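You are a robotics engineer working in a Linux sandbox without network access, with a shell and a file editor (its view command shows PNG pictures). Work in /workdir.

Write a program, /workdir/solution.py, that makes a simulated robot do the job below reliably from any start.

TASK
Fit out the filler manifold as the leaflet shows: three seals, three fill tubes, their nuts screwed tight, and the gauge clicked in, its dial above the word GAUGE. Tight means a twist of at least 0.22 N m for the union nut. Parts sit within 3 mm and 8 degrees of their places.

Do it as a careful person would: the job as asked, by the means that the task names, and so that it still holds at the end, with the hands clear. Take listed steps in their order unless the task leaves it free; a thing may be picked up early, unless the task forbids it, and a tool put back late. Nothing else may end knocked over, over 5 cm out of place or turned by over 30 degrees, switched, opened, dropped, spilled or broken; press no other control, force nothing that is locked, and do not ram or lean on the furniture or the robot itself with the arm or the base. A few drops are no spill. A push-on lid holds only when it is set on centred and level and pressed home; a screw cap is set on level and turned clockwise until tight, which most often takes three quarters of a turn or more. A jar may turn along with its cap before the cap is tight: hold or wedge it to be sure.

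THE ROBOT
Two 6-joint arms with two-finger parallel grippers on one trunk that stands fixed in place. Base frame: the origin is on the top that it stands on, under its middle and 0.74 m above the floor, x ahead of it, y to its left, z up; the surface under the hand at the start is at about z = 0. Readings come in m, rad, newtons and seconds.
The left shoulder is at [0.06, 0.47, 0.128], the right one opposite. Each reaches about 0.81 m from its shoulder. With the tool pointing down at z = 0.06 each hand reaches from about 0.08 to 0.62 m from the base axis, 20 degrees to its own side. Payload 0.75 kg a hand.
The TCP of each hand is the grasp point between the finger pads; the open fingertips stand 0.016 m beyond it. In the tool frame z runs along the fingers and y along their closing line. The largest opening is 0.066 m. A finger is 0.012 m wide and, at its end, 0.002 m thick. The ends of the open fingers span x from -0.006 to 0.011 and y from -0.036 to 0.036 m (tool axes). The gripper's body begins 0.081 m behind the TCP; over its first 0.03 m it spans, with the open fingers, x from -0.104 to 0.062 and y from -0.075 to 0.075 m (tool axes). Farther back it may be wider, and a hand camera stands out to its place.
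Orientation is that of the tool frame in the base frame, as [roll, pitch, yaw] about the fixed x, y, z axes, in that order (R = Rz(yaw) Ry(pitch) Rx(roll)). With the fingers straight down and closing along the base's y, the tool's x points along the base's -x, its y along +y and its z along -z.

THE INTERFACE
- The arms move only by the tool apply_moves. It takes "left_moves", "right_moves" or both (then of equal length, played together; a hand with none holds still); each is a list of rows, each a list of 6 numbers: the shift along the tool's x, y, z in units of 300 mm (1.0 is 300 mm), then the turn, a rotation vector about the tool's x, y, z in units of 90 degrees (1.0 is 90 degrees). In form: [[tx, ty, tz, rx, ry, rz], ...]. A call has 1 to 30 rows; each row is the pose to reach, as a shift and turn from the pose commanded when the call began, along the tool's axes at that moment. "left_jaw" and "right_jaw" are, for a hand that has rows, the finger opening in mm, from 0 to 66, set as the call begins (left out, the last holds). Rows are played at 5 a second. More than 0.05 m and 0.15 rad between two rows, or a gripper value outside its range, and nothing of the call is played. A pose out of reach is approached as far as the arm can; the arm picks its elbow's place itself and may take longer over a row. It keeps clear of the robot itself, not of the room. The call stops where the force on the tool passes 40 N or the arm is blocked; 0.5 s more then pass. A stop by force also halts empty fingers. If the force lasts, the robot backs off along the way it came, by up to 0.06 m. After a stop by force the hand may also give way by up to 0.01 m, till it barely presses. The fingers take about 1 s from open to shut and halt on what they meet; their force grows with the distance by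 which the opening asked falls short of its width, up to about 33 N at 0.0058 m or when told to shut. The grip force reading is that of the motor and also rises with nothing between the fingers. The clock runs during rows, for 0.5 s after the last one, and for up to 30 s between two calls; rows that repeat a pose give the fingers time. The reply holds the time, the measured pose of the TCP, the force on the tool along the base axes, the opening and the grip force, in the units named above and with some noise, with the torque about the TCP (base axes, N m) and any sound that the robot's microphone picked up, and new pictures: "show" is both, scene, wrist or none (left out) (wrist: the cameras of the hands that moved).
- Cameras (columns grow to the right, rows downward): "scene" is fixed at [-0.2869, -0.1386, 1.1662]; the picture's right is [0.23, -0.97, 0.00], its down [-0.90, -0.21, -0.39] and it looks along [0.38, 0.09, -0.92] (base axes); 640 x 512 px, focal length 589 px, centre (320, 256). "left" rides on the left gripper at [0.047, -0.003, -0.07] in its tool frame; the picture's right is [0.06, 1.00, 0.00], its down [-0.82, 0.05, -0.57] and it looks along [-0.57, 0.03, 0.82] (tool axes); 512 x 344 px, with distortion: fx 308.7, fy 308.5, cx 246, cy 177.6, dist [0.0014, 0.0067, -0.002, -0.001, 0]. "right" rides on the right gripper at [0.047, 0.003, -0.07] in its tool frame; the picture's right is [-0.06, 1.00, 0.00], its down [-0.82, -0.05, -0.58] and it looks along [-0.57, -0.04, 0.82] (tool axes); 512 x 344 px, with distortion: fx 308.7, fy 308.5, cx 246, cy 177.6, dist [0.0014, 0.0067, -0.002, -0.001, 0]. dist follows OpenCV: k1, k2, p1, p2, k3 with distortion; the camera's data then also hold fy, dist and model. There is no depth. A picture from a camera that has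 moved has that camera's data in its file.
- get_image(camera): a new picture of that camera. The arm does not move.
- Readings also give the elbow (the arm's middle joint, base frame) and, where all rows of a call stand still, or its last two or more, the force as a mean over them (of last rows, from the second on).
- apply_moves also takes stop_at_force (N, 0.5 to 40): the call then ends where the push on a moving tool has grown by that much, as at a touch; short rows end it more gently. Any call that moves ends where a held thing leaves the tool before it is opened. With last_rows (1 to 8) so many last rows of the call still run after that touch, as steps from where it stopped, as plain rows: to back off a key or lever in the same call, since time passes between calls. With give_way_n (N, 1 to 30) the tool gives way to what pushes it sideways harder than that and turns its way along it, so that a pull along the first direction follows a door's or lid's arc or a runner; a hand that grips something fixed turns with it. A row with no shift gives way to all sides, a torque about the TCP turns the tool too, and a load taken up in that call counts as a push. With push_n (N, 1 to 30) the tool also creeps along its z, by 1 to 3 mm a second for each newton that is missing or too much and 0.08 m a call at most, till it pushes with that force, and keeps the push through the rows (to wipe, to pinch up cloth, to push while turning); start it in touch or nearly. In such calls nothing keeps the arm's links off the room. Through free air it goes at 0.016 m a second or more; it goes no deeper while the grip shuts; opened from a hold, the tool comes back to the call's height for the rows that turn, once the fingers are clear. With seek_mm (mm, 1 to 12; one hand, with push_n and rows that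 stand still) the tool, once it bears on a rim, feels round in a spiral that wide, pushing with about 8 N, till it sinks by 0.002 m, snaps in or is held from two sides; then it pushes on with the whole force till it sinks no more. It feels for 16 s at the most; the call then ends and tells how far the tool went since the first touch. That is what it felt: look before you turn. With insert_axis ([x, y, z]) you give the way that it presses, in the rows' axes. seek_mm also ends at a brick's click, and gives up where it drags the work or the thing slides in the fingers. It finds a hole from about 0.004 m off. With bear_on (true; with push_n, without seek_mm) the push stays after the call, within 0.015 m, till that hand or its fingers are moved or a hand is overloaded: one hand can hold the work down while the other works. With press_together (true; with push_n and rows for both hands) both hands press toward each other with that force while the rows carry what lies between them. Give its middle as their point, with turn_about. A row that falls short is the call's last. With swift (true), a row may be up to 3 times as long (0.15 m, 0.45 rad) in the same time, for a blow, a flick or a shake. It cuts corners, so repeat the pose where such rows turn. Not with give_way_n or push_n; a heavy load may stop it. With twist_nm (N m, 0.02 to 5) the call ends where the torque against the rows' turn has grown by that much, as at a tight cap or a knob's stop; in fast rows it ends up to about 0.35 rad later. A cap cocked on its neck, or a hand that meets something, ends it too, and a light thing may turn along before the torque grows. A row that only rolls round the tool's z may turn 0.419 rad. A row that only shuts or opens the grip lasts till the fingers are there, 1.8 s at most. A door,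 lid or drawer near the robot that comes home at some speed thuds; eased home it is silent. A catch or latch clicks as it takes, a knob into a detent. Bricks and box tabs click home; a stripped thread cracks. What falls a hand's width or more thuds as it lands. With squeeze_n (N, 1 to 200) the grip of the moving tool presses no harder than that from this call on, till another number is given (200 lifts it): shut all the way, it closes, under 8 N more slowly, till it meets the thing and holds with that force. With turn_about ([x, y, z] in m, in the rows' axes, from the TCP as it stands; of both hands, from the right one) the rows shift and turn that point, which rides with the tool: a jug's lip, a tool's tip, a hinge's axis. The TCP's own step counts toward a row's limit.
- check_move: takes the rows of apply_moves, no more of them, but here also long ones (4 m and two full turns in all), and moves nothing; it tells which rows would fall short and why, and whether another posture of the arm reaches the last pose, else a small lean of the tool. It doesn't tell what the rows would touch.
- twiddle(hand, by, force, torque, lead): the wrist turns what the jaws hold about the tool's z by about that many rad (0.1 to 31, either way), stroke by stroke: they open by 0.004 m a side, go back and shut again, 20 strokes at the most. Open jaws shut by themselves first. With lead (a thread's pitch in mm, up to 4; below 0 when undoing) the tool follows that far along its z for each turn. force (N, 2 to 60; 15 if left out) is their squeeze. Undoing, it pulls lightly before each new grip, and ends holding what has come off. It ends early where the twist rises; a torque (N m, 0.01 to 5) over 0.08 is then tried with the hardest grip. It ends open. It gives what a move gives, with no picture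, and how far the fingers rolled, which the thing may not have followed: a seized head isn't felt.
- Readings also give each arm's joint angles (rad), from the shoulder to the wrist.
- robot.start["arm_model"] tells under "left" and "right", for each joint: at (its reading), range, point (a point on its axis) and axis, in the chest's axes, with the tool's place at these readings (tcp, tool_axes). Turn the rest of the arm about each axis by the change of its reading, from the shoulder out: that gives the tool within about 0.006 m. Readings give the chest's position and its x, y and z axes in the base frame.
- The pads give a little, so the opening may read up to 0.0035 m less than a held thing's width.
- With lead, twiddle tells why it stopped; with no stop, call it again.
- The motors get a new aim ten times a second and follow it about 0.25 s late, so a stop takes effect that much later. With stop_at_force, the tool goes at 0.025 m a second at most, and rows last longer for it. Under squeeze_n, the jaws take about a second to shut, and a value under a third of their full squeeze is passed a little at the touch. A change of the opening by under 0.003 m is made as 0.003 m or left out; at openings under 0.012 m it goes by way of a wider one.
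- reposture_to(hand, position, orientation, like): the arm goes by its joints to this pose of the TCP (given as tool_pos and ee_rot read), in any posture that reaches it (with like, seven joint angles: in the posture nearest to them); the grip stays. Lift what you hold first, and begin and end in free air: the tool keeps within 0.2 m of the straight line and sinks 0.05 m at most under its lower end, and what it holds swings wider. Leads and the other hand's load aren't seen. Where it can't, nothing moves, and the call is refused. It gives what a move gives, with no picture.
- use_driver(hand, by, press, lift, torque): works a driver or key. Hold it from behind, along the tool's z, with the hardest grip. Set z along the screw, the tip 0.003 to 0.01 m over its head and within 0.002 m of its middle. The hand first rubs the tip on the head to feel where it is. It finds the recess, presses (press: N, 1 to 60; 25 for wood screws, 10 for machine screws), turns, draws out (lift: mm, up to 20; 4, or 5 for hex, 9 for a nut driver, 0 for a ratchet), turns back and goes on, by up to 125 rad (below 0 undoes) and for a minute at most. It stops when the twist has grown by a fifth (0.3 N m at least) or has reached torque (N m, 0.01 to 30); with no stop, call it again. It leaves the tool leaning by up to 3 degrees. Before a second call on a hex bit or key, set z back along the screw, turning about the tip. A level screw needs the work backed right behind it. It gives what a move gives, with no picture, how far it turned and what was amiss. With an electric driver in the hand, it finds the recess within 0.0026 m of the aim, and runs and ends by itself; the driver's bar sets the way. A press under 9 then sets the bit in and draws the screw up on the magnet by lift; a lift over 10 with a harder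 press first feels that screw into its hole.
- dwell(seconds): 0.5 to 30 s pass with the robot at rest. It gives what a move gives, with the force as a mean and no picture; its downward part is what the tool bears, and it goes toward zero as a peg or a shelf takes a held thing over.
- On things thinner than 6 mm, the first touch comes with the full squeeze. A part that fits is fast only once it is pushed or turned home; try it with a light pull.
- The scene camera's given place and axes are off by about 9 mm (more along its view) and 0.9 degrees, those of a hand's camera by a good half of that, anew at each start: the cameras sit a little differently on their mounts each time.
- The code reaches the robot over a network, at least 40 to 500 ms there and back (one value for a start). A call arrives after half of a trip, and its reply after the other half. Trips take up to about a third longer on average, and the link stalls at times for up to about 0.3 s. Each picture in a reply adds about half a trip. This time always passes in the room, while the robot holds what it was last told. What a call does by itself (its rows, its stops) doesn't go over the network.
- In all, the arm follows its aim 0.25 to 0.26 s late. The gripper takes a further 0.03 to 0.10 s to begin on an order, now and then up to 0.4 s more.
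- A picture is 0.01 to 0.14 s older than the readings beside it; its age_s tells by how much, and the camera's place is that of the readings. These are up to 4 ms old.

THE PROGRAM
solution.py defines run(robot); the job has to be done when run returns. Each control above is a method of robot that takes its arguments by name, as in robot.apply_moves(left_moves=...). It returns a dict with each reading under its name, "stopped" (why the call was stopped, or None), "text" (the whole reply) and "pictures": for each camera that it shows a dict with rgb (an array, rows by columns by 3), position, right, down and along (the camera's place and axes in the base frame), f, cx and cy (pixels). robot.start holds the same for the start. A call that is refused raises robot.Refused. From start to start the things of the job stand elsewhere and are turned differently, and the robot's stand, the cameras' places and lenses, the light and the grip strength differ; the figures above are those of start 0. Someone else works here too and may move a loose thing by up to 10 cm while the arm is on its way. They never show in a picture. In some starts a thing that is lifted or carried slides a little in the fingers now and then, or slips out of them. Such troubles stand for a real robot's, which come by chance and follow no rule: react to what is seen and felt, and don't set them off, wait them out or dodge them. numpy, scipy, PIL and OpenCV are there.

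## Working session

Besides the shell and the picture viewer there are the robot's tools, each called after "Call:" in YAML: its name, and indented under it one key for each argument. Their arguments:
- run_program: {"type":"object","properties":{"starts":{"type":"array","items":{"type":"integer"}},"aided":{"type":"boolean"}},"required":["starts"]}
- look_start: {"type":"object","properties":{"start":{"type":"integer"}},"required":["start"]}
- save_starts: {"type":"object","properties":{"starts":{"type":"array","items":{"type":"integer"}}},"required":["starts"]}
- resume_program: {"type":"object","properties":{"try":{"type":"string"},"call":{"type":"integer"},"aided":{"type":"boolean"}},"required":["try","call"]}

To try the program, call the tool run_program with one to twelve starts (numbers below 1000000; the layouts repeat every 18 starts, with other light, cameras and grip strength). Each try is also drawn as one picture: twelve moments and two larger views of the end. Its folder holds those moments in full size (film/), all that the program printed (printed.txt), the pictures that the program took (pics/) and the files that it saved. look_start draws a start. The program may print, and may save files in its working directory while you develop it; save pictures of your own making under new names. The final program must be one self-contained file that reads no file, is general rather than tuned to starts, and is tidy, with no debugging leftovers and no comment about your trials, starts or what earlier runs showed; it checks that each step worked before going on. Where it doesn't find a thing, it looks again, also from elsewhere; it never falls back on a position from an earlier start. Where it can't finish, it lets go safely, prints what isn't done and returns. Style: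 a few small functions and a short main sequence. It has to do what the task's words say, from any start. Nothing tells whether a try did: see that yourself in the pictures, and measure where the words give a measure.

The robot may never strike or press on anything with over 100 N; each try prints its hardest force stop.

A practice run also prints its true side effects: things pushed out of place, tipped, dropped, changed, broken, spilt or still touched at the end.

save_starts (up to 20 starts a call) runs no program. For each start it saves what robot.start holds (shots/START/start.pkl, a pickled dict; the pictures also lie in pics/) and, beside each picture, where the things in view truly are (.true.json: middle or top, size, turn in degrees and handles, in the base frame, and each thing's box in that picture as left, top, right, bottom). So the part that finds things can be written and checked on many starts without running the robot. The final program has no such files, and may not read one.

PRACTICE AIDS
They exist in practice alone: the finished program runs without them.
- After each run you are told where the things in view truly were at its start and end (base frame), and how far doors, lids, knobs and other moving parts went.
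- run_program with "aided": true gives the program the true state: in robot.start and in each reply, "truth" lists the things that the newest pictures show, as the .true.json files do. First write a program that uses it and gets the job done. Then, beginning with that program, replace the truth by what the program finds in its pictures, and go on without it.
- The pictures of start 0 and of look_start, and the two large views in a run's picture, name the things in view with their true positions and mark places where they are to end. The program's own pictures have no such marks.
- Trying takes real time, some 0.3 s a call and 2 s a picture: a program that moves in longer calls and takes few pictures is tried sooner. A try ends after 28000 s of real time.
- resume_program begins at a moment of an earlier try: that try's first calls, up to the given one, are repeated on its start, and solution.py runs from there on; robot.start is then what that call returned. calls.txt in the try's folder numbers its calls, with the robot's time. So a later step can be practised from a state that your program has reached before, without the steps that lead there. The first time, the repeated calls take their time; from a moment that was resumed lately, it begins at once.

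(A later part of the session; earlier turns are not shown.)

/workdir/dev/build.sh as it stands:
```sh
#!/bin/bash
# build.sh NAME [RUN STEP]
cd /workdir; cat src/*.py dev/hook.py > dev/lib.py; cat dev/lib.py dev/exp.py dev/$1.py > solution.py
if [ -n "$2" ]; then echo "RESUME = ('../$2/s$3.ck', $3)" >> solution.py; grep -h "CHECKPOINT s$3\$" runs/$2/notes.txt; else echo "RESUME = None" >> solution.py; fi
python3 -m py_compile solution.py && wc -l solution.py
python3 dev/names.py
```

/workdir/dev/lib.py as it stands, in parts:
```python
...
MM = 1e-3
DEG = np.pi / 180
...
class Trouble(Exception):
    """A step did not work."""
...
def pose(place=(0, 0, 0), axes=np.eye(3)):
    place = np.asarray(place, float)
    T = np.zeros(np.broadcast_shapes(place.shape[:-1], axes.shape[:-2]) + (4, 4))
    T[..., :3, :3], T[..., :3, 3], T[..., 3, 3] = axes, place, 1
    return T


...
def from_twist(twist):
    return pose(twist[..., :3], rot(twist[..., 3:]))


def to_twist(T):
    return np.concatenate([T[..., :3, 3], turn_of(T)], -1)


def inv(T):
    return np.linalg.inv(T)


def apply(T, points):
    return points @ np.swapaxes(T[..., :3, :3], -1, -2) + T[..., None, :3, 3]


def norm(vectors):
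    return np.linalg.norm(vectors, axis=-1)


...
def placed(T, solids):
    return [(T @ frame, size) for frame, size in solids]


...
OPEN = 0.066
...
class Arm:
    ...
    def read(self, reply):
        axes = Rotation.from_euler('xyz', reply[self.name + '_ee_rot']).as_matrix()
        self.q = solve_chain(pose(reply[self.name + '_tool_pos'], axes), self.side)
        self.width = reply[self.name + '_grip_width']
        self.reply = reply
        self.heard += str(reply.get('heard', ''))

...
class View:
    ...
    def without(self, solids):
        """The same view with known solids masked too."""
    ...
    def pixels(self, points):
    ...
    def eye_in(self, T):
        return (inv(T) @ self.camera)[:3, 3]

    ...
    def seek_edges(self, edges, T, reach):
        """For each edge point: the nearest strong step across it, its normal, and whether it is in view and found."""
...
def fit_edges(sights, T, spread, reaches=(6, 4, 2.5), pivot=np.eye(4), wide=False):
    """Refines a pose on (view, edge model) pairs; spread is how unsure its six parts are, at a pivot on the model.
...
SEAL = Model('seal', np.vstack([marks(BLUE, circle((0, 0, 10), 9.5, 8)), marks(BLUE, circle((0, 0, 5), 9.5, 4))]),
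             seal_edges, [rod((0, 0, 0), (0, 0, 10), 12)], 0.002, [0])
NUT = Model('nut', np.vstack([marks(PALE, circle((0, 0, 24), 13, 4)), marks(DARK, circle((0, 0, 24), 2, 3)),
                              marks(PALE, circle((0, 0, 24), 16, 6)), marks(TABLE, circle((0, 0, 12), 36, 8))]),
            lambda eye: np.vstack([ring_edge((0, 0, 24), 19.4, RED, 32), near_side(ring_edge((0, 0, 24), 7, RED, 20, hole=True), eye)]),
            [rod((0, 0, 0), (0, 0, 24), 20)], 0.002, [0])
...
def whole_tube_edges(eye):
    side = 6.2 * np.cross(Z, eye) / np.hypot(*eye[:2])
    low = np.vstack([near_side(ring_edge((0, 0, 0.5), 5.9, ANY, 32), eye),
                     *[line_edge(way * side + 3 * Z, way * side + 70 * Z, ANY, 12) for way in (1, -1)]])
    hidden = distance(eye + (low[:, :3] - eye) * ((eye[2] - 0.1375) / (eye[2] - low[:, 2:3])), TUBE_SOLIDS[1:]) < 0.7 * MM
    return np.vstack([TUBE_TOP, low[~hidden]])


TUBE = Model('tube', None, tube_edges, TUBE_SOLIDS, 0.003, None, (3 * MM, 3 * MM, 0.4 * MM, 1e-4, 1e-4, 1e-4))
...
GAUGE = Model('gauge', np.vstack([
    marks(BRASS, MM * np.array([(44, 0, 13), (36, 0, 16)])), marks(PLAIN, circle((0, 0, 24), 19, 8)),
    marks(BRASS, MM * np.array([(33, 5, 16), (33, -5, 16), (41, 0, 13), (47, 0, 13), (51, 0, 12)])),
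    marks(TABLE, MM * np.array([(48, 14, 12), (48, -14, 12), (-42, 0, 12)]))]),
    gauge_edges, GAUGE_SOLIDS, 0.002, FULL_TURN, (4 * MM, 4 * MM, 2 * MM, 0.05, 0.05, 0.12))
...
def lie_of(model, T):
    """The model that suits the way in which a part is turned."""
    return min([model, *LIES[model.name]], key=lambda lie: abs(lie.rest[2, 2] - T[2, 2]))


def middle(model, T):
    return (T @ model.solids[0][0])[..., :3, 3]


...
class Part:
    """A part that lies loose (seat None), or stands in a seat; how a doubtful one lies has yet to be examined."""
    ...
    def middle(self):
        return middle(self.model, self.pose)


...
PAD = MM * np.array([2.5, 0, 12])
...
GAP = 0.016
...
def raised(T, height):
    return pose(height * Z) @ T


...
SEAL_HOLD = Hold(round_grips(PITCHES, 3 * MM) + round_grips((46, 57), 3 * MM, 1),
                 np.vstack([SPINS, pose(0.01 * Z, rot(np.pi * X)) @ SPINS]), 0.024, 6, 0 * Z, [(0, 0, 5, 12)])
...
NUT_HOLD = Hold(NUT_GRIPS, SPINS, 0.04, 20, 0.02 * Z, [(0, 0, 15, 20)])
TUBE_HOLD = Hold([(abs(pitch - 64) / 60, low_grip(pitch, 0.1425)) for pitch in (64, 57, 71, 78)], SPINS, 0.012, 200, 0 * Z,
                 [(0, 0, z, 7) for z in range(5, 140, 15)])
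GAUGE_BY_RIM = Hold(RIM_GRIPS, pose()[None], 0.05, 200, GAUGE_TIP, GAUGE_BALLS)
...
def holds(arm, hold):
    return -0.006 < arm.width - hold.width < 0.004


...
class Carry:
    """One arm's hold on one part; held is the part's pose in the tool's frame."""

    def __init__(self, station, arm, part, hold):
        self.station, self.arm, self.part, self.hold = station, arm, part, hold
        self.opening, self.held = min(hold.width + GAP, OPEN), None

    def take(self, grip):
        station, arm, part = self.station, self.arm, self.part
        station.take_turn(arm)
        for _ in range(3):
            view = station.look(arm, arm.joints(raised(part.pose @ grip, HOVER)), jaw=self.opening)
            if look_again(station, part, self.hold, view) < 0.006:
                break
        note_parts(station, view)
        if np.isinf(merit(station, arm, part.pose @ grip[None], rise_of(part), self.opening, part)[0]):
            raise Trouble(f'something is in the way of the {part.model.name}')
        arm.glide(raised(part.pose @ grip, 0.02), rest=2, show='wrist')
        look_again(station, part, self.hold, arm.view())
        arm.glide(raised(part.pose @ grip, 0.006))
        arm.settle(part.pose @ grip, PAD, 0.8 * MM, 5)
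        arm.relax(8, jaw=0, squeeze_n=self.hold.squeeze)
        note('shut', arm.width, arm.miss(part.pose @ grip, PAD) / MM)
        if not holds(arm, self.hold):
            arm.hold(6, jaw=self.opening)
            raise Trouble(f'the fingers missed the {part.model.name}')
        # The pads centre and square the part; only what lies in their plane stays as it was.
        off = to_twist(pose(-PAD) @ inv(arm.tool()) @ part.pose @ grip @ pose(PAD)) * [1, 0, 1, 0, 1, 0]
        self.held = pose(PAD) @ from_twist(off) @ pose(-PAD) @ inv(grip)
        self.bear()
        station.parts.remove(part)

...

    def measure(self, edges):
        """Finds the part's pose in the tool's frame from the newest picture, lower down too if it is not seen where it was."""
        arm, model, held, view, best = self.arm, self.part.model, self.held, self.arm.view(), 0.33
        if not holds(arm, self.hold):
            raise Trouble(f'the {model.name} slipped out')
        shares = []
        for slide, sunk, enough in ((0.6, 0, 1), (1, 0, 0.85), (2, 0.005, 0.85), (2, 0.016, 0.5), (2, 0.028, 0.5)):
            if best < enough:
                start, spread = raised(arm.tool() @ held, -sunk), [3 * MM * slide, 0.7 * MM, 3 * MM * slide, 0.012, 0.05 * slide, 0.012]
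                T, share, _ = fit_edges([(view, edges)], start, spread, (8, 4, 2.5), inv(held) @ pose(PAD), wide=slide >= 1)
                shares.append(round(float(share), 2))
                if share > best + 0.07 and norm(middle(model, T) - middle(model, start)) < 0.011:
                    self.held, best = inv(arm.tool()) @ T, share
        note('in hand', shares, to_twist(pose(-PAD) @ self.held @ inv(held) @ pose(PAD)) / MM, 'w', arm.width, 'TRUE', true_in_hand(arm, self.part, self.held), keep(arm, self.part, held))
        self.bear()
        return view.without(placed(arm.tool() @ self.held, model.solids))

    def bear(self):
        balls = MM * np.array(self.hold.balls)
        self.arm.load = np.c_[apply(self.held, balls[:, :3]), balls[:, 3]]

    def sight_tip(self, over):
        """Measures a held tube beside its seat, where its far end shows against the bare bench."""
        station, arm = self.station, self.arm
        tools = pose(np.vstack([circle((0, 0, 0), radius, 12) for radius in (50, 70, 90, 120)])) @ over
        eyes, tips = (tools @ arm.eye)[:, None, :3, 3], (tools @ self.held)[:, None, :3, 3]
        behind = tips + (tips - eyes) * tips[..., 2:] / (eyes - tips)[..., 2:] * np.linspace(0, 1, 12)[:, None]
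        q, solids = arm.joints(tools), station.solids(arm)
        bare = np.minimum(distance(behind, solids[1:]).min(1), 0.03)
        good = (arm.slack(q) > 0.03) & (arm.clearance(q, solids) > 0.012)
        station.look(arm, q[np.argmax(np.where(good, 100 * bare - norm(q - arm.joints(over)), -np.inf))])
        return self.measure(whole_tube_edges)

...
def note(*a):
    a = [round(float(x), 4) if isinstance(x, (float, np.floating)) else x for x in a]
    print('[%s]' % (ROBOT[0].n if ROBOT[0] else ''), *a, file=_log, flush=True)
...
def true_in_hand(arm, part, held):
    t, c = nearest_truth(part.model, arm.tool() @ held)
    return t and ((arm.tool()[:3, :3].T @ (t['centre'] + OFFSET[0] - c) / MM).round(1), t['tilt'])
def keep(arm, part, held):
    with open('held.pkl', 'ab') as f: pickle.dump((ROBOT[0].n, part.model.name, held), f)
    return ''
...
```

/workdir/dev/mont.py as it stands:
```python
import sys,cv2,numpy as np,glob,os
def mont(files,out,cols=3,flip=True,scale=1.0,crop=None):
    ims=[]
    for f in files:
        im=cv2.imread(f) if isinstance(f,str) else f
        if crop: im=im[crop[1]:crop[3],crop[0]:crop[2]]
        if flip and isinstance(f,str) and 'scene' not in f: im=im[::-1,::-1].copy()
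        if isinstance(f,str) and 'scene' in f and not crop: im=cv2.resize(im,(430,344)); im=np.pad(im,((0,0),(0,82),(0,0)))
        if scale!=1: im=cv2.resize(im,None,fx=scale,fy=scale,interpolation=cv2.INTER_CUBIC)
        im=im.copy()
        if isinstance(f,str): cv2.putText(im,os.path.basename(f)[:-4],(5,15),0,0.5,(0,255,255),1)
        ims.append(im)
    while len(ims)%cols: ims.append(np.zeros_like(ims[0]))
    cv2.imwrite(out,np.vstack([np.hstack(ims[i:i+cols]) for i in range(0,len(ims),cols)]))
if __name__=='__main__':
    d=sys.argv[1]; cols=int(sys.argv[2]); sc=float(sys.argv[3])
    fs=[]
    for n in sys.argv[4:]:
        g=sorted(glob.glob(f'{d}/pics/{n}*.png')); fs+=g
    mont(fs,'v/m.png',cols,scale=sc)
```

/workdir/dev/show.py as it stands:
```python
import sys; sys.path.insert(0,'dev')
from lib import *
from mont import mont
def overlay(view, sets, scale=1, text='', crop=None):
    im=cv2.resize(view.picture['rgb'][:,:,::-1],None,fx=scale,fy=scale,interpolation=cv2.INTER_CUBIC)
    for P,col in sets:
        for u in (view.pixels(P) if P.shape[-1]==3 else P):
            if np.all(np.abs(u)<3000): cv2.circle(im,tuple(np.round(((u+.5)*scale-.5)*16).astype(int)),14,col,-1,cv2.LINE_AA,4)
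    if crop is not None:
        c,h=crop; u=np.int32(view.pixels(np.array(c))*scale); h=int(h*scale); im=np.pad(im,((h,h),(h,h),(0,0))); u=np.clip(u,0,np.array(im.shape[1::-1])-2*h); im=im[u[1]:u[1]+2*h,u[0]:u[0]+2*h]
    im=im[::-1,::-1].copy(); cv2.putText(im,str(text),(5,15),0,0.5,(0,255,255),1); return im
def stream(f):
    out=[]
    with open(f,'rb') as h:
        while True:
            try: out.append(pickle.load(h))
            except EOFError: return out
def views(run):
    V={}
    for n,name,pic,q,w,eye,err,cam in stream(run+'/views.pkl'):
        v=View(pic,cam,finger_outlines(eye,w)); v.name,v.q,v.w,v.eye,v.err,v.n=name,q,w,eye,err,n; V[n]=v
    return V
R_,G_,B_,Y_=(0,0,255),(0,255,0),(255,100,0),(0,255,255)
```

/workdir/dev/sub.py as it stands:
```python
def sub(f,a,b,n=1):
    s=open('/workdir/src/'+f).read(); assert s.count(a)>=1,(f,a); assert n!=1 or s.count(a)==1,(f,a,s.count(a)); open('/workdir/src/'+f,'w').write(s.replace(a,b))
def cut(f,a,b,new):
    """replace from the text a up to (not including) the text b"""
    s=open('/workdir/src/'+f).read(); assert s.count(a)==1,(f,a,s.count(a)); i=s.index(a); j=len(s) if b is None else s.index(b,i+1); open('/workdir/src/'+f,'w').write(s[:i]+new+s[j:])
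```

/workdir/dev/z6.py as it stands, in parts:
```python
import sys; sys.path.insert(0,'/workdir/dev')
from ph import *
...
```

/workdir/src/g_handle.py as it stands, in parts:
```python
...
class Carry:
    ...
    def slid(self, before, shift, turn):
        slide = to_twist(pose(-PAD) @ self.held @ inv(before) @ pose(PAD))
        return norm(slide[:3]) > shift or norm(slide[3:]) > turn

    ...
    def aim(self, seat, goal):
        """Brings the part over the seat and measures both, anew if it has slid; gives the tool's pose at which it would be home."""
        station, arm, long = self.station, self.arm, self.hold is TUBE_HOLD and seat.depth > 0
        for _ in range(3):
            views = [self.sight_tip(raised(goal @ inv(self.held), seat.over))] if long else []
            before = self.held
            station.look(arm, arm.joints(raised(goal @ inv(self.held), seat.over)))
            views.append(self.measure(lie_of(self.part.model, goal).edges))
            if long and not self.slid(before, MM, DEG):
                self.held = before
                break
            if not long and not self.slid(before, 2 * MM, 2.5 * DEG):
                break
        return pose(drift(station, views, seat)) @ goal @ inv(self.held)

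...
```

View /workdir/v/m.png

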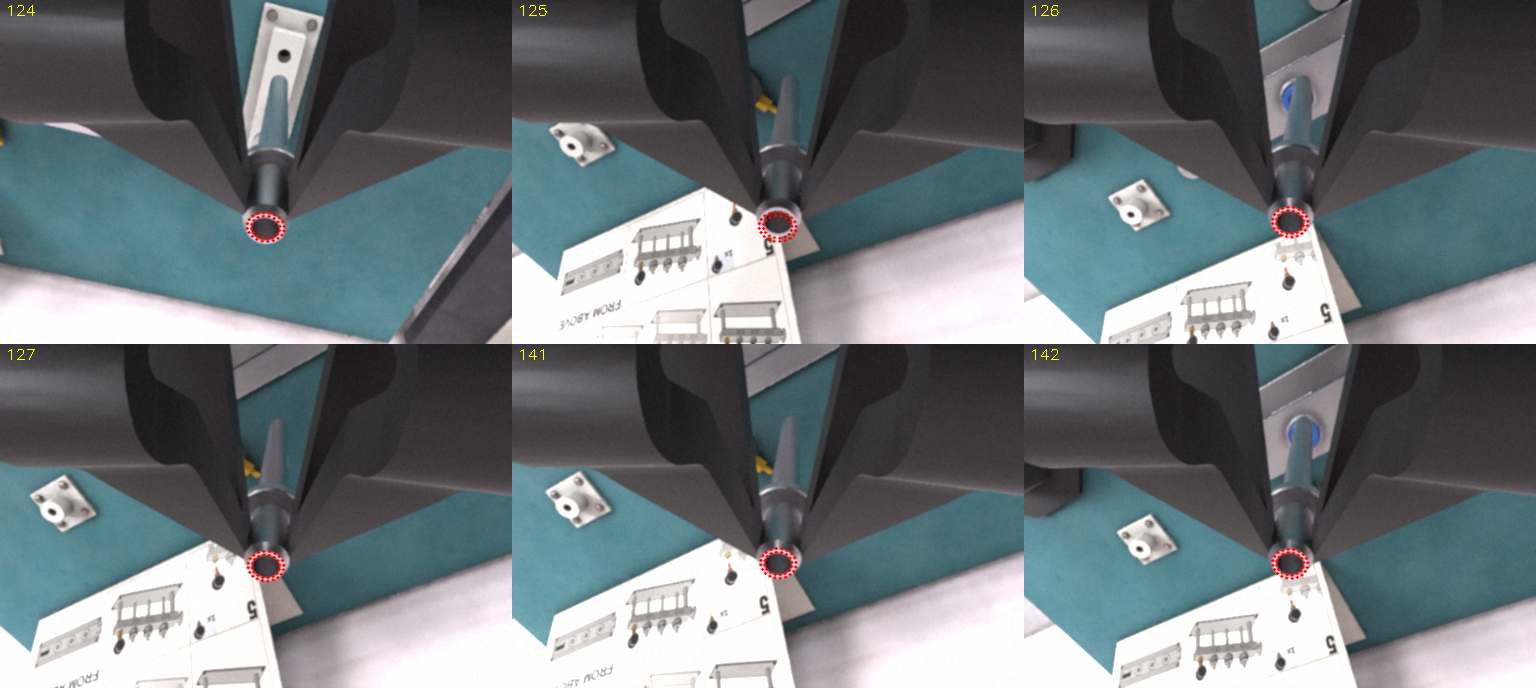

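```bash
cd /workdir; python3 - <<'E'
import sys; sys.path.insert(0,'/workdir/dev'); from sub import *
cut('g_handle.py','    def measure(self, edges):','    def bear(self):','''    def measure(self, edges):
        """Finds the part's pose in the tool's frame from the newest picture, searching wider until the fit is good enough."""
        arm, model, held, view, best = self.arm, self.part.model, self.held, self.arm.view(), 0.33
        if not holds(arm, self.hold):
            raise Trouble(f'the {model.name} slipped out')
        shares = []
        for origin, slide, sunk, enough in ((held, 0.6, 0, 1), *[(self.taken, 0.6, sunk, 0.9) for sunk in (0, 3, 6, 9)],
                                            (held, 1, 0, 0.85), (held, 2, 5, 0.85), (held, 2, 16, 0.5), (held, 2, 28, 0.5)):
            if best < enough:
                start, spread = raised(arm.tool() @ origin, -sunk * MM), [3 * MM * slide, 0.7 * MM, 3 * MM * slide, 0.012, 0.05 * slide, 0.012]
                T, share, _ = fit_edges([(view, edges)], start, spread, (8, 4, 2.5), inv(origin) @ pose(PAD), wide=slide >= 1)
                shares.append(round(float(share), 2))
                if share > best + 0.07 and norm(middle(model, T) - middle(model, start)) < 0.011:
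                    self.held, best = inv(arm.tool()) @ T, share
        note('in hand', shares, to_twist(pose(-PAD) @ self.held @ inv(held) @ pose(PAD)) / MM, 'w', arm.width, 'TRUE', true_in_hand(arm, self.part, self.held), keep(arm, self.part, held))
        self.bear()
        return view.without(placed(arm.tool() @ self.held, model.solids))

''')
sub('g_handle.py','''        self.opening, self.held = min(hold.width + GAP, OPEN), None
''','''        self.opening = min(hold.width + GAP, OPEN)
        self.held = self.taken = None
''')
sub('g_handle.py','''        self.held = pose(PAD) @ from_twist(off) @ pose(-PAD) @ inv(grip)
''','''        self.held = self.taken = pose(PAD) @ from_twist(off) @ pose(-PAD) @ inv(grip)
''')
sub('g_handle.py','''held is the part's pose in the tool's frame."""''','''held is the part's pose in the tool's frame, and taken what that was at first."""''')
sub('g_handle.py','''        eyes, tips = (tools @ arm.eye)[:, None, :3, 3], (tools @ self.held)[:, None, :3, 3]
        behind = tips + (tips - eyes) * tips[..., 2:] / (eyes - tips)[..., 2:] * np.linspace(0, 1, 12)[:, None]
''','''        eyes, stem = (tools @ arm.eye)[:, None, :3, 3], apply(tools @ self.held, np.outer([0, 0.035, 0.07], Z))
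        behind = np.hstack([stem + share * (stem - eyes) * stem[..., 2:] / (eyes - stem)[..., 2:] for share in np.linspace(0, 1, 12)])
''')
E
dev/build.sh full; grep -n "def cut" -A12 dev/sub.py | head -20; cat > dev/c2.py <<'E'
import sys,glob,re; sys.path.insert(0,'dev')
from show import *
import lib
np.set_printoptions(precision=1,suppress=True)
LOG=[]; lib.note=lambda *a:LOG.append(a); lib.true_in_hand=lambda *a:None; lib.keep=lambda *a:''
M={'gauge':(GAUGE,GAUGE_BY_RIM),'seal':(SEAL,SEAL_HOLD),'nut':(NUT,NUT_HOLD),'tube':(TUBE,TUBE_HOLD)}
class A:
    def view(s): return s.v
    def tool(s): return s.v.camera@inv(s.v.eye)
n_all=0
for run in sorted(sum((glob.glob(g) for g in sys.argv[1:]),[])):
    V=views(run); L=open(run+'/notes.txt').read().split('\n'); H={n:(name,h) for n,name,h in stream(run+'/held.pkl')}; k=0
    for l in L:
        if '] shut' in l: k=0
        m=re.match(r'\[(\d+)\] in hand \[(.*?)\] \[(.*?)\]',l)
        if not m: continue
        n=int(m.group(1)); name,h=H[n]
        if k==0: taken=h
        model,hold=M[name]; a=A(); a.v=V[n]; a.width=hold.width
        job=Carry(None,a,Part(model,a.tool()@h),hold); job.held,job.taken=h,taken
        edges=whole_tube_edges if name=='tube' and k%2==1 else lie_of(model,a.tool()@h).edges
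        job.measure(edges); k+=1; n_all+=1
        old=np.array(m.group(3).split(),float); new=LOG[-1][2]
        if norm((old-new)[:3])>1.2 or norm((old-new)[3:])>20: print(run[5:],n,name,k,m.group(2),old[[0,2,4]],'->',LOG[-1][1],new[[0,2,4]],l.split('TRUE')[1][7:])
print(n_all)
E
python3 dev/c2.py 'runs/040_*' 'runs/037_*' | cut -c1-220
```

```text
1904 solution.py
3:def cut(f,a,b,new):
4-    """replace from the text a up to (not including) the text b"""
5-    s=open('/workdir/src/'+f).read(); assert s.count(a)==1,(f,a,s.count(a)); i=s.index(a); j=len(s) if b is None else s.index(b,i+1); open('/workdir/src/'+f,'w').write(s[:i]+new+s[j:])
037_start83 214 nut 1 0.7, 0.7, 0.7 [-0.2 -0.1 -1.1] -> [0.7, 0.7, 0.79, 0.29, 0.24, 0.7, 0.7] [  0.4  -0.4 -39.1] ([0.4, 1.2, 0. ]), 0) 
037_start83 552 gauge 1 0.51, 0.77, 0.75 [ -0.2  -1.8 -31.8] -> [0.53, 0.53, 0.29, 0.07, 0.05, 0.83, 0.83] [-0.2 -2.2 -2.4] ([-2.1,  2.1,  2.7]), 4) 
037_start84 600 gauge 1 0.13, 0.21, 0.4 [0. 0. 0.] -> [0.14, 0.14, 0.18, 0.22, 0.24, 0.23, 0.33, 0.89] [ 14.   20.5 -35.2] ([14.9, -2.8, 18.4]), 5) 
037_start86 72 seal 1 1.0 [-0.2  0.2 -1.8] -> [1.0] [-0.8  1.3 -1.2] ([ 0.2,  0.1, -0.9]), 0) 
037_start86 136 seal 1 0.84, 0.92 [-0.4 -1.9 78.1] -> [0.86, 0.86, 0.84, 0.13, 0.12] [-1.  -0.4 52.8] ([-0.7, -0.7,  0.5]), 9) 
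037_start86 207 tube 2 0.88 [-0.2  0.5  2.5] -> [0.88, 0.89, 0.88, 0.57, 0.52] [ -0.1  -0.6 -26.7] ([-0.7, -0.7, -0.1]), 0) 
037_start86 654 gauge 2 0.61, 0.64, 0.63 [-0.4 -0.9  7. ] -> [0.79, 0.75, 0.34, 0.34, 0.34, 0.79, 0.79] [-0.5  0.2  1.1] ([ 1.1, -4.1,  1.4]), 1) 
037_start87 526 gauge 1 0.91 [ 0.  -0.  -1.9] -> [0.91] [ 0.7 -1.1 17.7] ([ 0.7, -1.6, -0.9]), 90) 
037_start88 169 tube 2 0.97 [-0.1  0.2  1.8] -> [0.91] [  0.1  -0.7 -20.2] ([-0. ,  0.3, -1.1]), 0) 
037_start88 535 gauge 1 0.9 [ 0.2  1.2 32.4] -> [0.92] [ -0.    0.7 -35.1] ([-1.5, -0.3,  0.3]), 1) 
037_start88 556 gauge 1 0.45, 0.59, 0.6 [-0.1  4.9 -6.9] -> [0.31, 0.31, 0.64, 0.71, 0.28, 0.64, 0.71] [  0.2   7.8 -19.1] ([-3. , -1.5,  3.3]), 0) 
037_start88 567 gauge 3 0.62, 0.6, 0.61 [ 0.1  0.5 -3.5] -> [0.6, 0.4, 0.61, 0.71, 0.28, 0.6, 0.7] [  0.    3.2 -10.4] ([-3.2, -1.9,  2.8]), 1) 
037_start88 576 gauge 4 0.66, 0.68, 0.7 [ 0.4  0.2 23.8] -> [0.62, 0.35, 0.65, 0.74, 0.33, 0.76, 0.76] [ 0.2  2.4 19. ] ([-3.6, -1.9,  2.6]), 2) 
037_start88 583 gauge 5 0.69, 0.66, 0.67 [-0.2  0.1 24.8] -> [0.76, 0.47, 0.58, 0.58, 0.3, 0.77, 0.77] [-0.2  2.1 -0.7] ([-4.1, -2.3,  3.1]), 0) 
037_start88 596 gauge 6 0.66, 0.67, 0.53 [ 0.2 -0.3 -8.6] -> [0.62, 0.6, 0.52, 0.6, 0.32, 0.73, 0.72] [  0.    1.8 -32. ] ([-3.8, -1.4,  3.5]), 1) 
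037_start88 614 gauge 7 0.46, 0.65, 0.55 [ 2.3  2.3 46.4] -> [0.43, 0.21, 0.26, 0.63, 0.76, 0.76, 0.75] [ 2.2  5.1 28.6] ([-3.5, -1.8,  3.5]), 3) 
037_start88 615 gauge 8 0.72, 0.73, 0.64 [0.1 0.2 6.3] -> [0.68, 0.27, 0.5, 0.64, 0.79, 0.83, 0.82] [  0.    2.5 -19.5] ([-3.4, -1.7,  2.8]), 0) 
037_start89 539 gauge 1 0.54, 0.56, 0.52 [-0.4  1.7 -7. ] -> [0.62, 0.62, 0.7, 0.39, 0.39, 0.63, 0.65] [ -1.4   2.5 -18.6] ([-1.9,  2.6, -0. ]), 1) 
037_start90 159 tube 2 0.97 [-0.1  0.2 -0.7] -> [0.89, 0.87, 0.89, 0.6, 0.57] [  0.1  -0.6 -20.9] ([-1.5, -0.6,  0.2]), 0) 
037_start91 104 tube 2 0.76, 0.76, 0.74 [-0.1  0.5 12.2] -> [0.75, 0.75, 0.77, 0.54, 0.52, 0.75, 0.67] [  0.   -0.4 -11.5] ([ 0.5, -1.8, -0.3]), 1) 
037_start91 520 gauge 1 0.79, 0.79, 0.79 [-0.4  0.4 -6.4] -> [0.9] [ 0.4 -0.7  8.8] ([0.3, 0.8, 0.3]), 90) 
037_start91 543 gauge 1 0.75, 0.76, 0.76 [ 0.2 -0.1 22.3] -> [0.84, 0.84, 0.81, 0.26, 0.27, 0.84, 0.86] [ 0.3 -0.7 -8.5] ([-1.6, -0.9,  1.1]), 0) 
037_start92 115 tube 1 0.6, 0.69, 0.69 [-0.7  4.2 89.6] -> [0.91] [-0.1  0.4  2.4] ([ -2.8,  -0.8, -10.7]), 0) 
037_start92 116 tube 2 0.76, 0.76, 0.76 [  0.7  -2.  -34.2] -> [0.53, 0.8, 0.78, 0.54, 0.55, 0.81, 0.82] [  1.3  -4.3 -85.1] ([-2.5, -1.2, -6.1]), 5) 
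037_start92 117 tube 3 0.58, 0.73, 0.73 [  0.3  -1.8 -52.1] -> [0.85, 0.82, 0.82, 0.23, 0.2] [  0.   -0.7 -24.5] ([-1.1,  0.9, -1.4]), 3) 
037_start92 118 tube 4 0.79, 0.79, 0.79 [-0.1  0.5 12.8] -> [0.65, 0.64, 0.62, 0.46, 0.42, 0.67, 0.64] [  0.3  -1.6 -37.3] ([-0.3,  0.2, -2.8]), 0) 
037_start92 177 tube 1 0.71, 0.72, 0.71 [  0.7  -1.5 -18.1] -> [0.88, 0.88, 0.88, 0.2, 0.14] [ 0.4 -0.3  6.1] ([-0.4,  0.3,  1.8]), 0) 
037_start92 580 gauge 1 0.58, 0.57, 0.58 [  0.1   1.2 -21.7] -> [0.74, 0.74, 0.74, 0.4, 0.37, 0.75, 0.74] [-0.6  1.8 -1.4] ([-0.9,  0. , -0.1]), 1) 
037_start93 107 seal 1 0.81, 0.97 [   1.1   -1.2 -176. ] -> [0.71, 0.71, 0.78, 0.78, 0.61, 0.97] [   0.5   -0.1 -182.6] ([-0.7, -0.6,  1.1]), 9) 
037_start93 108 seal 2 1.0 [-0.   0.1 -4.1] -> [1.0] [-0.6  1.2 -9.8] ([-0.8, -1.5,  0.9]), 2) 
037_start93 183 tube 2 0.72, 0.72, 0.71 [-0.1  0.6 15.3] -> [0.8, 0.8, 0.82, 0.58, 0.57, 0.8, 0.65] [ 0.1 -0.2 -6.2] ([-0.8, -1.1, -1.6]), 0) 
037_start93 211 tube 2 0.88 [-0.1  0.4  8.8] -> [0.85, 0.84, 0.82, 0.55, 0.53, 0.85, 0.75] [  0.1  -0.6 -18.9] ([-0.5, -0.6, -0.8]), 0) 
037_start93 380 nut 1 0.55, 0.61, 0.67 [  1.1  -1.5 -27.1] -> [0.55, 0.55, 0.61, 0.47, 0.18, 0.61, 0.61] [ -0.7   0.4 -12.2] ([-0.9, -1.7,  0.8]), 0) 
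037_start94 187 tube 1 0.68, 0.69, 0.78 [  0.6  -0.9 -27.5] -> [0.94] [0.2 0.7 1.5] ([-0.1,  0.6,  3.5]), 0) 
037_start94 197 tube 4 0.88 [-0.1  0.4  7.4] -> [0.66, 0.9] [-0.2  1.3 28. ] ([-0.5,  0.3,  2.4]), 2) 
037_start94 600 gauge 1 0.57, 0.44, 0.46 [ -0.7   1.1 -46.7] -> [0.65, 0.65, 0.52, 0.36, 0.33, 0.65, 0.65] [-1.7  2.  -3.9] ([ 0.5,  1.9, -0.9]), 1) 
037_start94 601 gauge 2 0.57, 0.56, 0.57 [0.1 0.  4.2] -> [0.64, 0.62, 0.46, 0.37, 0.35, 0.62, 0.64] [-1.   0.8 38.5] ([ 0.2,  1.9, -0.6]), 3) 
040_start109 201 tube 18 0.68, 0.71, 0.64 [-0.2  0.8 -0.2] -> [0.68, 0.85, 0.85, 0.85, 0.62, 0.71, 0.64] [  1.3  -3.5 -75.1] ([-2. , -3.7, -6.9]), 5) 
040_start109 215 tube 20 0.75, 0.72, 0.79 [  0.8  -2.4 -46.3] -> [0.75, 0.92] [  1.6  -4.5 -81.3] ([-2.4, -1. , -2.9]), 5) 
040_start112 73 seal 1 0.97 [  0.9  -1.6 -22.8] -> [0.97] [  0.3  -0.5 -22.4] ([-0.5,  0.5,  1.8]), 0) 
040_start112 74 seal 2 0.97 [  0.9  -1.6 -20.2] -> [0.97] [  0.3  -0.5 -18.9] ([0. , 0.3, 1.8]), 0) 
040_start113 62 seal 2 0.97 [ -0.1   0.2 -38.7] -> [0.97] [ -0.7   1.2 -42.1] ([-1.5,  0.1, -0.5]), 0) 
040_start113 83 seal 2 1.0 [ 0.  -0.3  4.2] -> [1.0] [-0.6  0.7  3.1] ([-1.9, -2.8, -0.4]), 0) 
040_start116 144 seal 1 0.8, 0.94 [   3.1   -1.4 -167.3] -> [0.8, 0.8, 0.8, 0.8, 0.54, 0.94] [   2.6   -0.3 -178.5] ([-0.6, -0.4,  1.7]), 8) 
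040_start117 101 seal 1 1.0 [ -0.8  -0.1 -40.2] -> [1.0] [ -1.4   1.  -43.3] ([-0.3,  0.1,  0. ]), 1) 
040_start119 102 seal 1 1.0 [-0.1 -0.4  0.7] -> [1.0] [-0.7  0.8  0.7] ([ 1.8, -0.4,  1.6]), 0) 
040_start119 103 seal 2 1.0 [-0.2 -0.4 -2.7] -> [1.0] [-0.8  0.8 -1.9] ([3.6, 1.9, 2.2]), 0) 
532
```

```bash
cd /workdir; cat > dev/c3.py <<'E'
import sys,glob,re; sys.path.insert(0,'dev')
from show import *
import lib
np.set_printoptions(precision=1,suppress=True)
ims=[]
for run,n0,ns in (('040_start109',124,(125,127,227)),('037_start92',115,(116,118)),('037_start91',103,(104,))):
    run='runs/'+run; V=views(run); H={n:h for n,name,h in stream(run+'/held.pkl')}; taken=H[n0]
    for n in ns:
        v=V[n]; tool=v.camera@inv(v.eye); best=(0,)
        for sunk in (0,3,6,9):
            T,s,_=fit_edges([(v,whole_tube_edges)],raised(tool@taken,-sunk*MM),[1.8*MM,.7*MM,1.8*MM,.012,.03,.012],(8,4,2.5),inv(taken)@pose(PAD))
            d=to_twist(pose(-PAD)@inv(tool)@T@inv(taken)@pose(PAD))/MM; print(n,sunk,round(s,2),d)
            if s>best[0]: best=(s,T)
        T=best[1]; e=whole_tube_edges(v.eye_in(T)); f,_,sh,good=v.seek_edges(e,T,2.5); ok=good&(norm(f-v.pixels(apply(T,e[:,:3])))<1.1)
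        ims.append(overlay(v,[(apply(T,e[ok,:3]),G_),(apply(T,e[~ok&sh,:3]),R_)],2.5,n,(apply(T,np.array([[0,0,.135]]))[0],105)))
mont(ims,'v/m.png',3)
E
python3 dev/c3.py
```

```text
125 0 0.66 [-1.3  0.1 -0.2 -2.5  8.6 -4.6]
125 3 0.68 [-1.4  0.1  0.  -2.6  8.4 -4.7]
125 6 0.68 [-1.5  0.1  0.3 -2.7  6.6 -4.7]
125 9 0.42 [-6.6 -0.   2.8 -3.5 14.8 -6.4]
127 0 0.71 [-1.4  0.1  0.1 -3.  10.7 -6.2]
127 3 0.71 [-1.5  0.1  0.3 -3.1 10.1 -6.3]
127 6 0.71 [-1.6  0.1  0.6 -3.1  9.4 -6.3]
127 9 0.45 [ -7.3  -0.4   5.2  -6.4  10.7 -12.6]
227 0 0.9 [ -2.3   0.   -0.    1.5 -79.9   3.1]
227 3 0.92 [ -2.4   0.    0.1   1.5 -80.4   3.2]
227 6 0.51 [ -4.9   0.1  -2.    1.6 -58.1   3.7]
227 9 0.53 [ -7.4   0.7  -1.    3.6 -53.9   8. ]
116 0 0.8 [ 0.2  0.  -0.1 -1.2  4.5 -1.6]
116 3 0.78 [ 0.1  0.   0.  -1.2  4.  -1.5]
116 6 0.54 [-3.8 -0.5  1.6 -3.1 11.2 -4.8]
116 9 0.55 [-7.6  0.3  1.9  0.3 25.7 -0.1]
118 0 0.64 [  0.3   0.   -1.3   0.4 -34.2   0.7]
118 3 0.62 [  0.1   0.   -1.1   0.4 -35.    0.8]
118 6 0.46 [ -6.   -0.1   3.2  -0.9 -34.8  -1.2]
118 9 0.42 [ -9.3   0.3   3.6   0.8 -24.3   2.3]
104 0 0.75 [  0.2   0.1  -0.5  -3.  -10.8  -5.9]
104 3 0.77 [  0.1   0.1  -0.3  -3.  -11.6  -5.8]
104 6 0.54 [-4.5 -0.1  1.1 -4.2 -0.1 -8.5]
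104 9 0.52 [-8.7  0.6  2.6 -1.7  9.3 -3.9]
```

View /workdir/v/m.png

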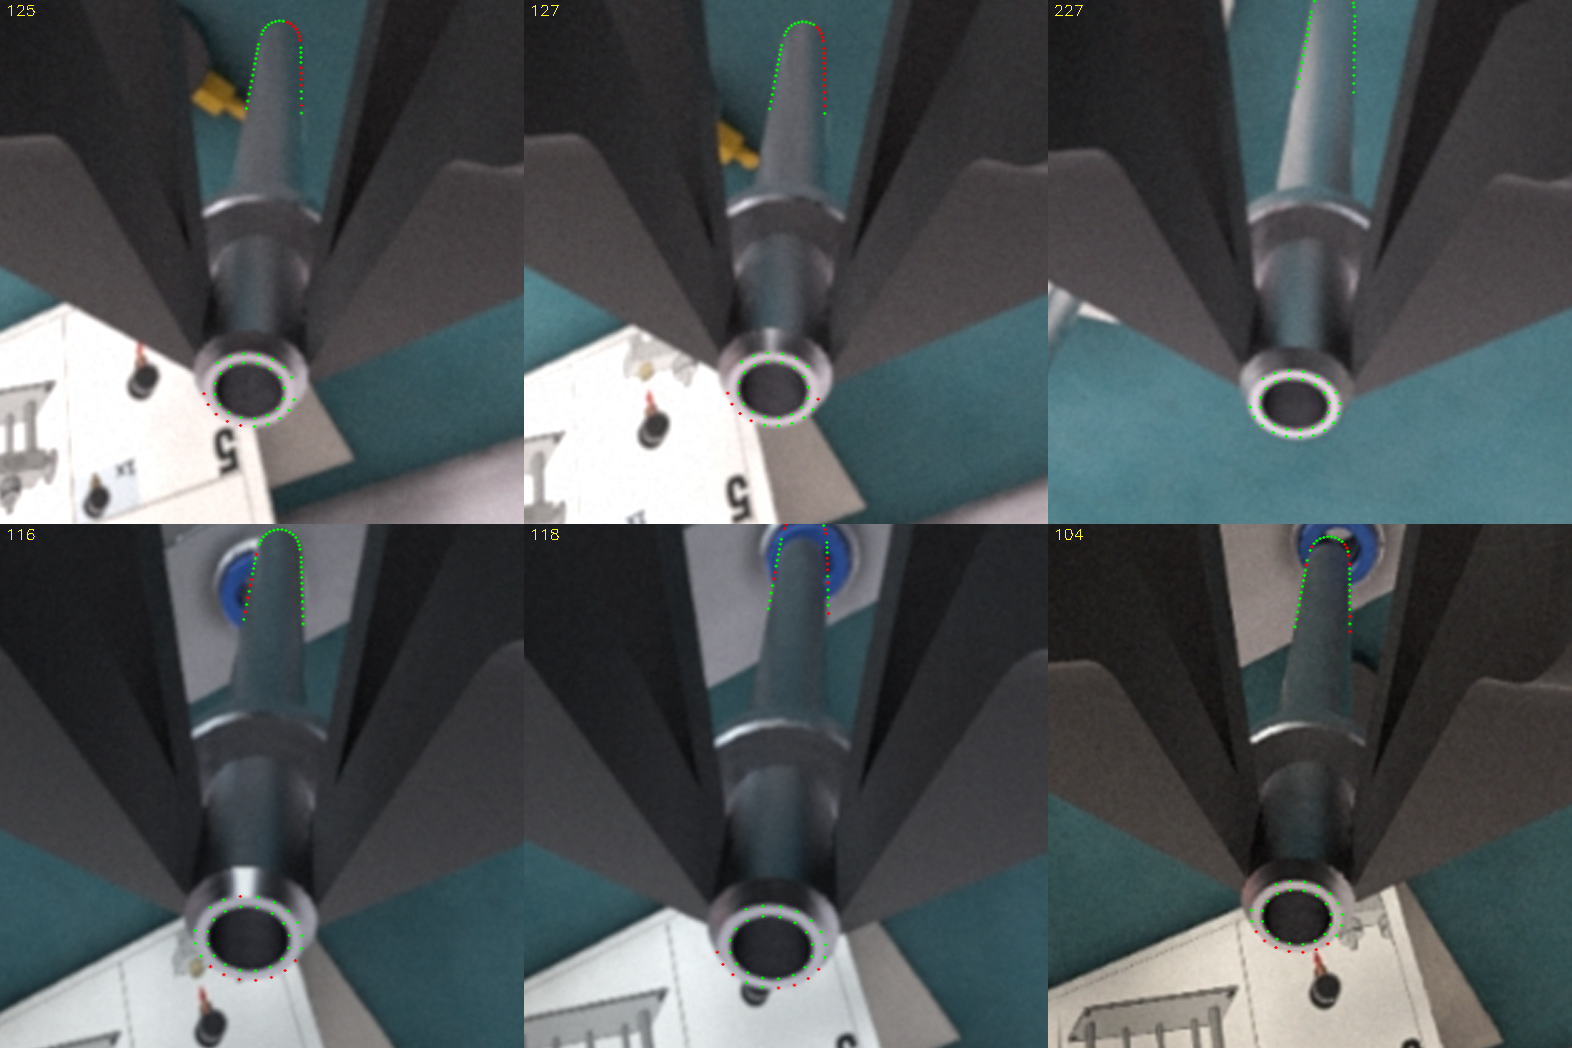

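```bash
cd /workdir; python3 - <<'E'
import sys; sys.path.insert(0,'/workdir/dev'); from sub import *
sub('g_handle.py','''                if share > best + 0.07 and norm(middle(model, T) - middle(model, start)) < 0.011:
''','''                swing = norm((T - start)[:3] @ np.r_[self.hold.tip, 1])
                if share > best + 0.05 + 9 * swing and norm(middle(model, T) - middle(model, start)) < 0.011:
''')
sub('g_handle.py','''            if long and not self.slid(before, MM, DEG):
                self.held = before
                break
            if not long and not self.slid(before, 2 * MM, 2.5 * DEG):
                break
''','''            if not (self.slid(before, MM, DEG) if long else self.slid(before, 2 * MM, 2.5 * DEG)):
                break
        if long and not self.slid(before, 3 * MM, 4 * DEG):
            self.held = before
''')
E
dev/build.sh full; python3 dev/c2.py 'runs/040_*' | cut -c1-200 | grep -v seal; awk '/^\[(58[5-9]|59[0-9]|60[0-9]|61[0-9])\]/' runs/040_start117/notes.txt | grep -v '  ' | cut -c1-180; awk '/^\[(13[4-9]|1[45][0-9]|16[0-2])\]/' runs/040_start116/notes.txt | cut -c1-180
```

```text
1904 solution.py
040_start109 125 tube 2 0.66, 0.71, 0.73 [ -2.3   4.3 101. ] -> [0.66, 0.66, 0.68, 0.68, 0.42, 0.71, 0.73] [-1.3 -0.2  8.6] ([-3.1, -4. , -7.3]), 0) 
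040_start109 201 tube 18 0.68, 0.71, 0.64 [-0.2  0.8 -0.2] -> [0.68, 0.85, 0.85, 0.85, 0.62, 0.71, 0.64] [  1.3  -3.5 -75.1] ([-2. , -3.7, -6.9]), 5) 
040_start109 215 tube 20 0.75, 0.72, 0.79 [  0.8  -2.4 -46.3] -> [0.75, 0.92] [  1.6  -4.5 -81.3] ([-2.4, -1. , -2.9]), 5) 
325
[590] settle 2 [ 0.139 -0.101 -0.724]
[594] landed on the rim [0. 0. 0.]
[598] settle 1 [ 0.439 -0.185 -0.941]
[602] landed on the rim [0. 0. 0.]
[616] apply_moves TEXT ['heard: snap'] None
[619] CHECKPOINT s14
[619] ===== checking the gauge
[134] drift 0.5634 [0.024 0.381 0.029] [0.156 0.456 0.147]
[134] drift 1.0 [-0.092 -0.164  0.099] [0.064 0.098 0.107]
[134] seated? 1.0 [   1.302   -0.062    2.253   72.683 -103.608    0.   ] ([0.21, -0.011, 0.155], 9, 48.0)
[134] TROUBLE fit_seal the seal did not sit in its recess
[136] plan seal -0.9475 left pitch 0.0 [ 1.289  0.54   0.964 -0.013  1.591 -0.349] [ 1.288  0.532  0.986 -0.013  1.578 -0.34 ]
[136] plan seal -0.9475 left pitch 0.0 [ 1.289  0.54   0.964 -0.013  1.591 -0.349] [ 1.288  0.532  0.986 -0.013  1.578 -0.34 ]
[137] again seal 0.6939 1 [ 0.277  0.031 -0.127 -0.     0.    -0.   ]
[138] again seal 0.6122 1 [ 0.056  0.11  -0.132 -0.     0.    -0.   ]
[142] settle 3 [-0.022 -0.313  1.355]
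[143] shut 0.0229 [-0.049  0.984  0.53 ]
[144] in hand [0.8, 0.94] [   3.067   -0.173   -1.427   -0.974 -167.282    0.741] w 0.0229 TRUE (array([-0.6, -0.4,  1.7]), 8) 
[145] in hand [0.89] [  0.155   0.009  -0.104  -0.466 -20.943  -0.099] w 0.0229 TRUE (array([-0.7,  0.2,  1. ]), 1) 
[145] drift 0.7234 [-0.155 -0.002 -0.006] [0.102 0.8   0.148]
[152] settle 6 [-0.121  0.144 -2.394]
[160] TROUBLE fit_seal the left arm cannot reach there
[161] plan seal -1.0523 right pitch 0.0 [ 1.262  0.467  1.11  -0.028  1.575 -0.157] [ 1.262  0.467  1.11  -0.028  1.575 -0.157]
[161] plan seal -1.0523 right pitch 0.0 [ 1.262  0.467  1.11  -0.028  1.575 -0.157] [ 1.262  0.467  1.11  -0.028  1.575 -0.157]
```

```bash
cd /workdir; grep -n "raised(arm.tool()\|raised(self.arm.tool()" src/*.py; cat src/a_space.py
```

```text
src/g_handle.py:242:                start, spread = raised(arm.tool() @ origin, -sunk * MM), [3 * MM * slide, 0.7 * MM, 3 * MM * slide, 0.012, 0.05 * slide, 0.012]
src/g_handle.py:298:            arm.glide(raised(arm.tool(), 0.012))
src/g_handle.py:319:        self.arm.glide(raised(self.arm.tool(), HOVER - 0.005), rest=2, show='wrist')
src/g_handle.py:331:            arm.glide(raised(arm.tool(), max(height - now[2, 3], 0)), step=0.006)
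src/h_job.py:79:    arm.nudge(raised(arm.tool(), -MM), PAD * Z, push=2)
src/h_job.py:129:    arm.glide(raised(arm.tool(), HOVER + 0.01))
src/h_job.py:142:            arm.nudge(raised(arm.tool(), 2.5 * MM), PAD, push=0)
src/h_job.py:192:        arm.glide(raised(arm.tool(), 0.03 * (arm.tool()[2, 3] < 0.3)))
"""Fits out the filler manifold: three seals, three fill tubes, three union nuts and the gauge.

Each arm calibrates itself on the manifold with its hand camera. Things are found by matching models
to those pictures, and paths are planned round them. Lengths are in m and angles in rad, in the base
frame; the tables of part dimensions are in mm.
"""
import collections
import contextlib
import functools
import itertools

import cv2
import numpy as np
from scipy.optimize import least_squares
from scipy.sparse.csgraph import dijkstra
from scipy.spatial.transform import Rotation

MM = 1e-3
DEG = np.pi / 180
X, Y, Z = np.eye(3)
RANDOM = np.random.default_rng(0)


class Trouble(Exception):
    """A step did not work."""


# ---------------------------------------------------------------- poses and solids

def rot(vector):
    vector = np.asarray(vector, float)
    return Rotation.from_rotvec(vector.reshape(-1, 3)).as_matrix().reshape(vector.shape + (3,))


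def turn_of(T):
    return Rotation.from_matrix(T[..., :3, :3].reshape(-1, 3, 3)).as_rotvec().reshape(T.shape[:-2] + (3,))


def pose(place=(0, 0, 0), axes=np.eye(3)):
    place = np.asarray(place, float)
    T = np.zeros(np.broadcast_shapes(place.shape[:-1], axes.shape[:-2]) + (4, 4))
    T[..., :3, :3], T[..., :3, 3], T[..., 3, 3] = axes, place, 1
    return T


def flat_pose(x, y, yaw=0.0):
    x, y, yaw = np.broadcast_arrays(x, y, yaw)
    return pose(np.stack([x, y, 0 * x], -1), rot(yaw[..., None] * Z))


def from_twist(twist):
    return pose(twist[..., :3], rot(twist[..., 3:]))


def to_twist(T):
    return np.concatenate([T[..., :3, 3], turn_of(T)], -1)


def inv(T):
    return np.linalg.inv(T)


def apply(T, points):
    return points @ np.swapaxes(T[..., :3, :3], -1, -2) + T[..., None, :3, 3]


def norm(vectors):
    return np.linalg.norm(vectors, axis=-1)


def grid(*axes):
    return np.stack(np.meshgrid(*axes, indexing='ij'), -1).reshape(-1, len(axes))


def box(xs, ys, zs):
    """A solid is its frame and its half sizes with a rounding radius; this one from limits in mm."""
    limits = np.array([xs, ys, zs]) * MM
    return pose(limits.mean(1)), np.r_[np.ptp(limits, axis=1) / 2, 0]


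def rod(a, b, radius):
    """A cylinder between two points, all in mm."""
    a, b = np.array(a) * MM, np.array(b) * MM
    axes = Rotation.align_vectors([b - a], [Z])[0].as_matrix()
    return pose((a + b) / 2, axes), np.array([0, 0, norm(b - a) / 2, radius * MM])


def placed(T, solids):
    return [(T @ frame, size) for frame, size in solids]


def distance(points, solids):
    """Signed distance from each point to the nearest solid."""
    def join(a, b):
        return np.hypot(np.maximum(a, 0), np.maximum(b, 0)) + np.minimum(np.maximum(a, b), 0)

    flat = points.reshape(-1, 3).T.astype(np.float32)
    nearest = np.full(flat.shape[1], np.inf, np.float32)
    for frame, size in solids:
        frame, size = frame.astype(np.float32), size.astype(np.float32)
        x, y, z = np.abs(frame[:3, :3].T @ (flat - frame[:3, 3:])) - size[:3, None]
        nearest = np.minimum(nearest, join(join(x, y) - size[3], z))
    return nearest.reshape(points.shape[:-1])


def in_sight(eye, points, solids):
    way = eye - points
    steps = np.geomspace(0.004, 0.3, 28)
    steps = np.minimum(steps / norm(way)[:, None], 1)
    return distance(points[:, None] + steps[..., None] * way[:, None], solids).min(1) > -0.3 * MM


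# ---------------------------------------------------------------- kinematics

UPPER_ARM = np.array([0.05955, 0, 0.3])
FOREARM = 0.3
HAND = 0.1997
WRIST_TO_TOOL = rot(Y * np.pi / 2)
JOINT_LOW = np.array([-2.6, -1.3, 0.45, -2.4, 0.25, -3.0])
JOINT_HIGH = np.array([2.6, 1.18, 3.0, 2.4, 2.15, 3.0])

# Spreads of what the calibration finds: joint zeros, give under load, the foot's pose and the tool's mount.
ERROR_SPREAD = np.r_[[0.05] * 6, [0.005] * 4, [0.006] * 3, 0.008, 0.008, 1e-6, [0.001] * 3, [0.005] * 3]


def shoulder(side):
    return np.array([0.06, 0.47 * side, 0.128])


def chain(q, side):
    """The tool's pose and each joint's point and axis, for joint angles q (side: left 1, right -1)."""
    links = [shoulder(side), 0 * X, UPPER_ARM, FOREARM * X, 0 * X, 0 * X]
    local = np.array([-side * Z, Y, Y, -side * X, Y, -side * X])
    turns = rot((q - [0, 0, np.pi / 2, 0, 0, 0])[..., None] * local)
    R, p = np.broadcast_to(np.eye(3), q.shape[:-1] + (3, 3)), 0
    points, axes = [], []
    for j in range(6):
        p = p + R @ links[j]
        points.append(p)
        axes.append(R @ local[j])
        R = R @ turns[..., j, :, :]
    R = R @ WRIST_TO_TOOL
    return pose(p + HAND * R[..., 2], R), np.stack(points, -2), np.stack(axes, -2)


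def solve_chain(T, side):
    """Joint angles for tool poses, elbow up; a pose beyond reach gives an elbow out of range."""
    x, y, z = np.moveaxis(T[..., :3, 3] - HAND * T[..., :3, 2] - shoulder(side), -1, 0)
    upper, kink = norm(UPPER_ARM), np.arctan2(UPPER_ARM[0], UPPER_ARM[2])
    bend = np.arccos(np.clip((x * x + y * y + z * z - upper ** 2 - FOREARM ** 2) / (2 * upper * FOREARM), -1, 1))
    lean = np.arctan2(np.hypot(x, y), z) - np.arctan2(FOREARM * np.sin(bend), upper + FOREARM * np.cos(bend))
    heading = np.arctan2(y, x)
    forearm = rot(heading[..., None] * Z) @ rot((lean + bend - np.pi / 2)[..., None] * Y)
    M = np.swapaxes(forearm, -1, -2) @ T[..., :3, :3] @ WRIST_TO_TOOL.T
    return np.stack([-side * heading, lean - kink, bend + kink, -side * np.arctan2(M[..., 1, 0], -M[..., 2, 0]),
                     np.arccos(np.clip(M[..., 0, 0], -1, 1)), -side * np.arctan2(M[..., 0, 1], M[..., 0, 2])], -1)


def gravity_torque(q, side):
    tool, points, axes = chain(q, side)
    hand = apply(tool, np.array([[-0.015, 0, -0.1]]))[..., 0, :]
    torque = np.zeros(q.shape)
    for joints, weight, centre in ((2, 9, points[..., 2, :]), (3, 6, points[..., 4, :]), (5, 7, hand)):
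        torque[..., :joints] += (np.cross(centre[..., None, :] - points, -weight * Z) * axes).sum(-1)[..., :joints]
    return torque


def joint_errors(q, side, errors):
    """How far the joints truly lie from their readings."""
    return errors[:6] + np.r_[0, errors[6:10], 0] * gravity_torque(q, side)


def foot_error(side, errors):
    return pose(shoulder(side)) @ from_twist(errors[10:16]) @ pose(-shoulder(side))


def true_pose(q, side, errors):
    return foot_error(side, errors) @ chain(q + joint_errors(q, side, errors), side)[0] @ from_twist(errors[16:])


def tool_axes(yaw, pitch=0.0):
    """Fingers down and the camera toward yaw; pitch then swings the fingertips toward the camera's side."""
    yaw, pitch = np.broadcast_arrays(yaw, pitch)
    return rot(yaw[..., None] * Z) @ rot(-pitch[..., None] * Y) @ np.diag([1.0, -1, -1])
```

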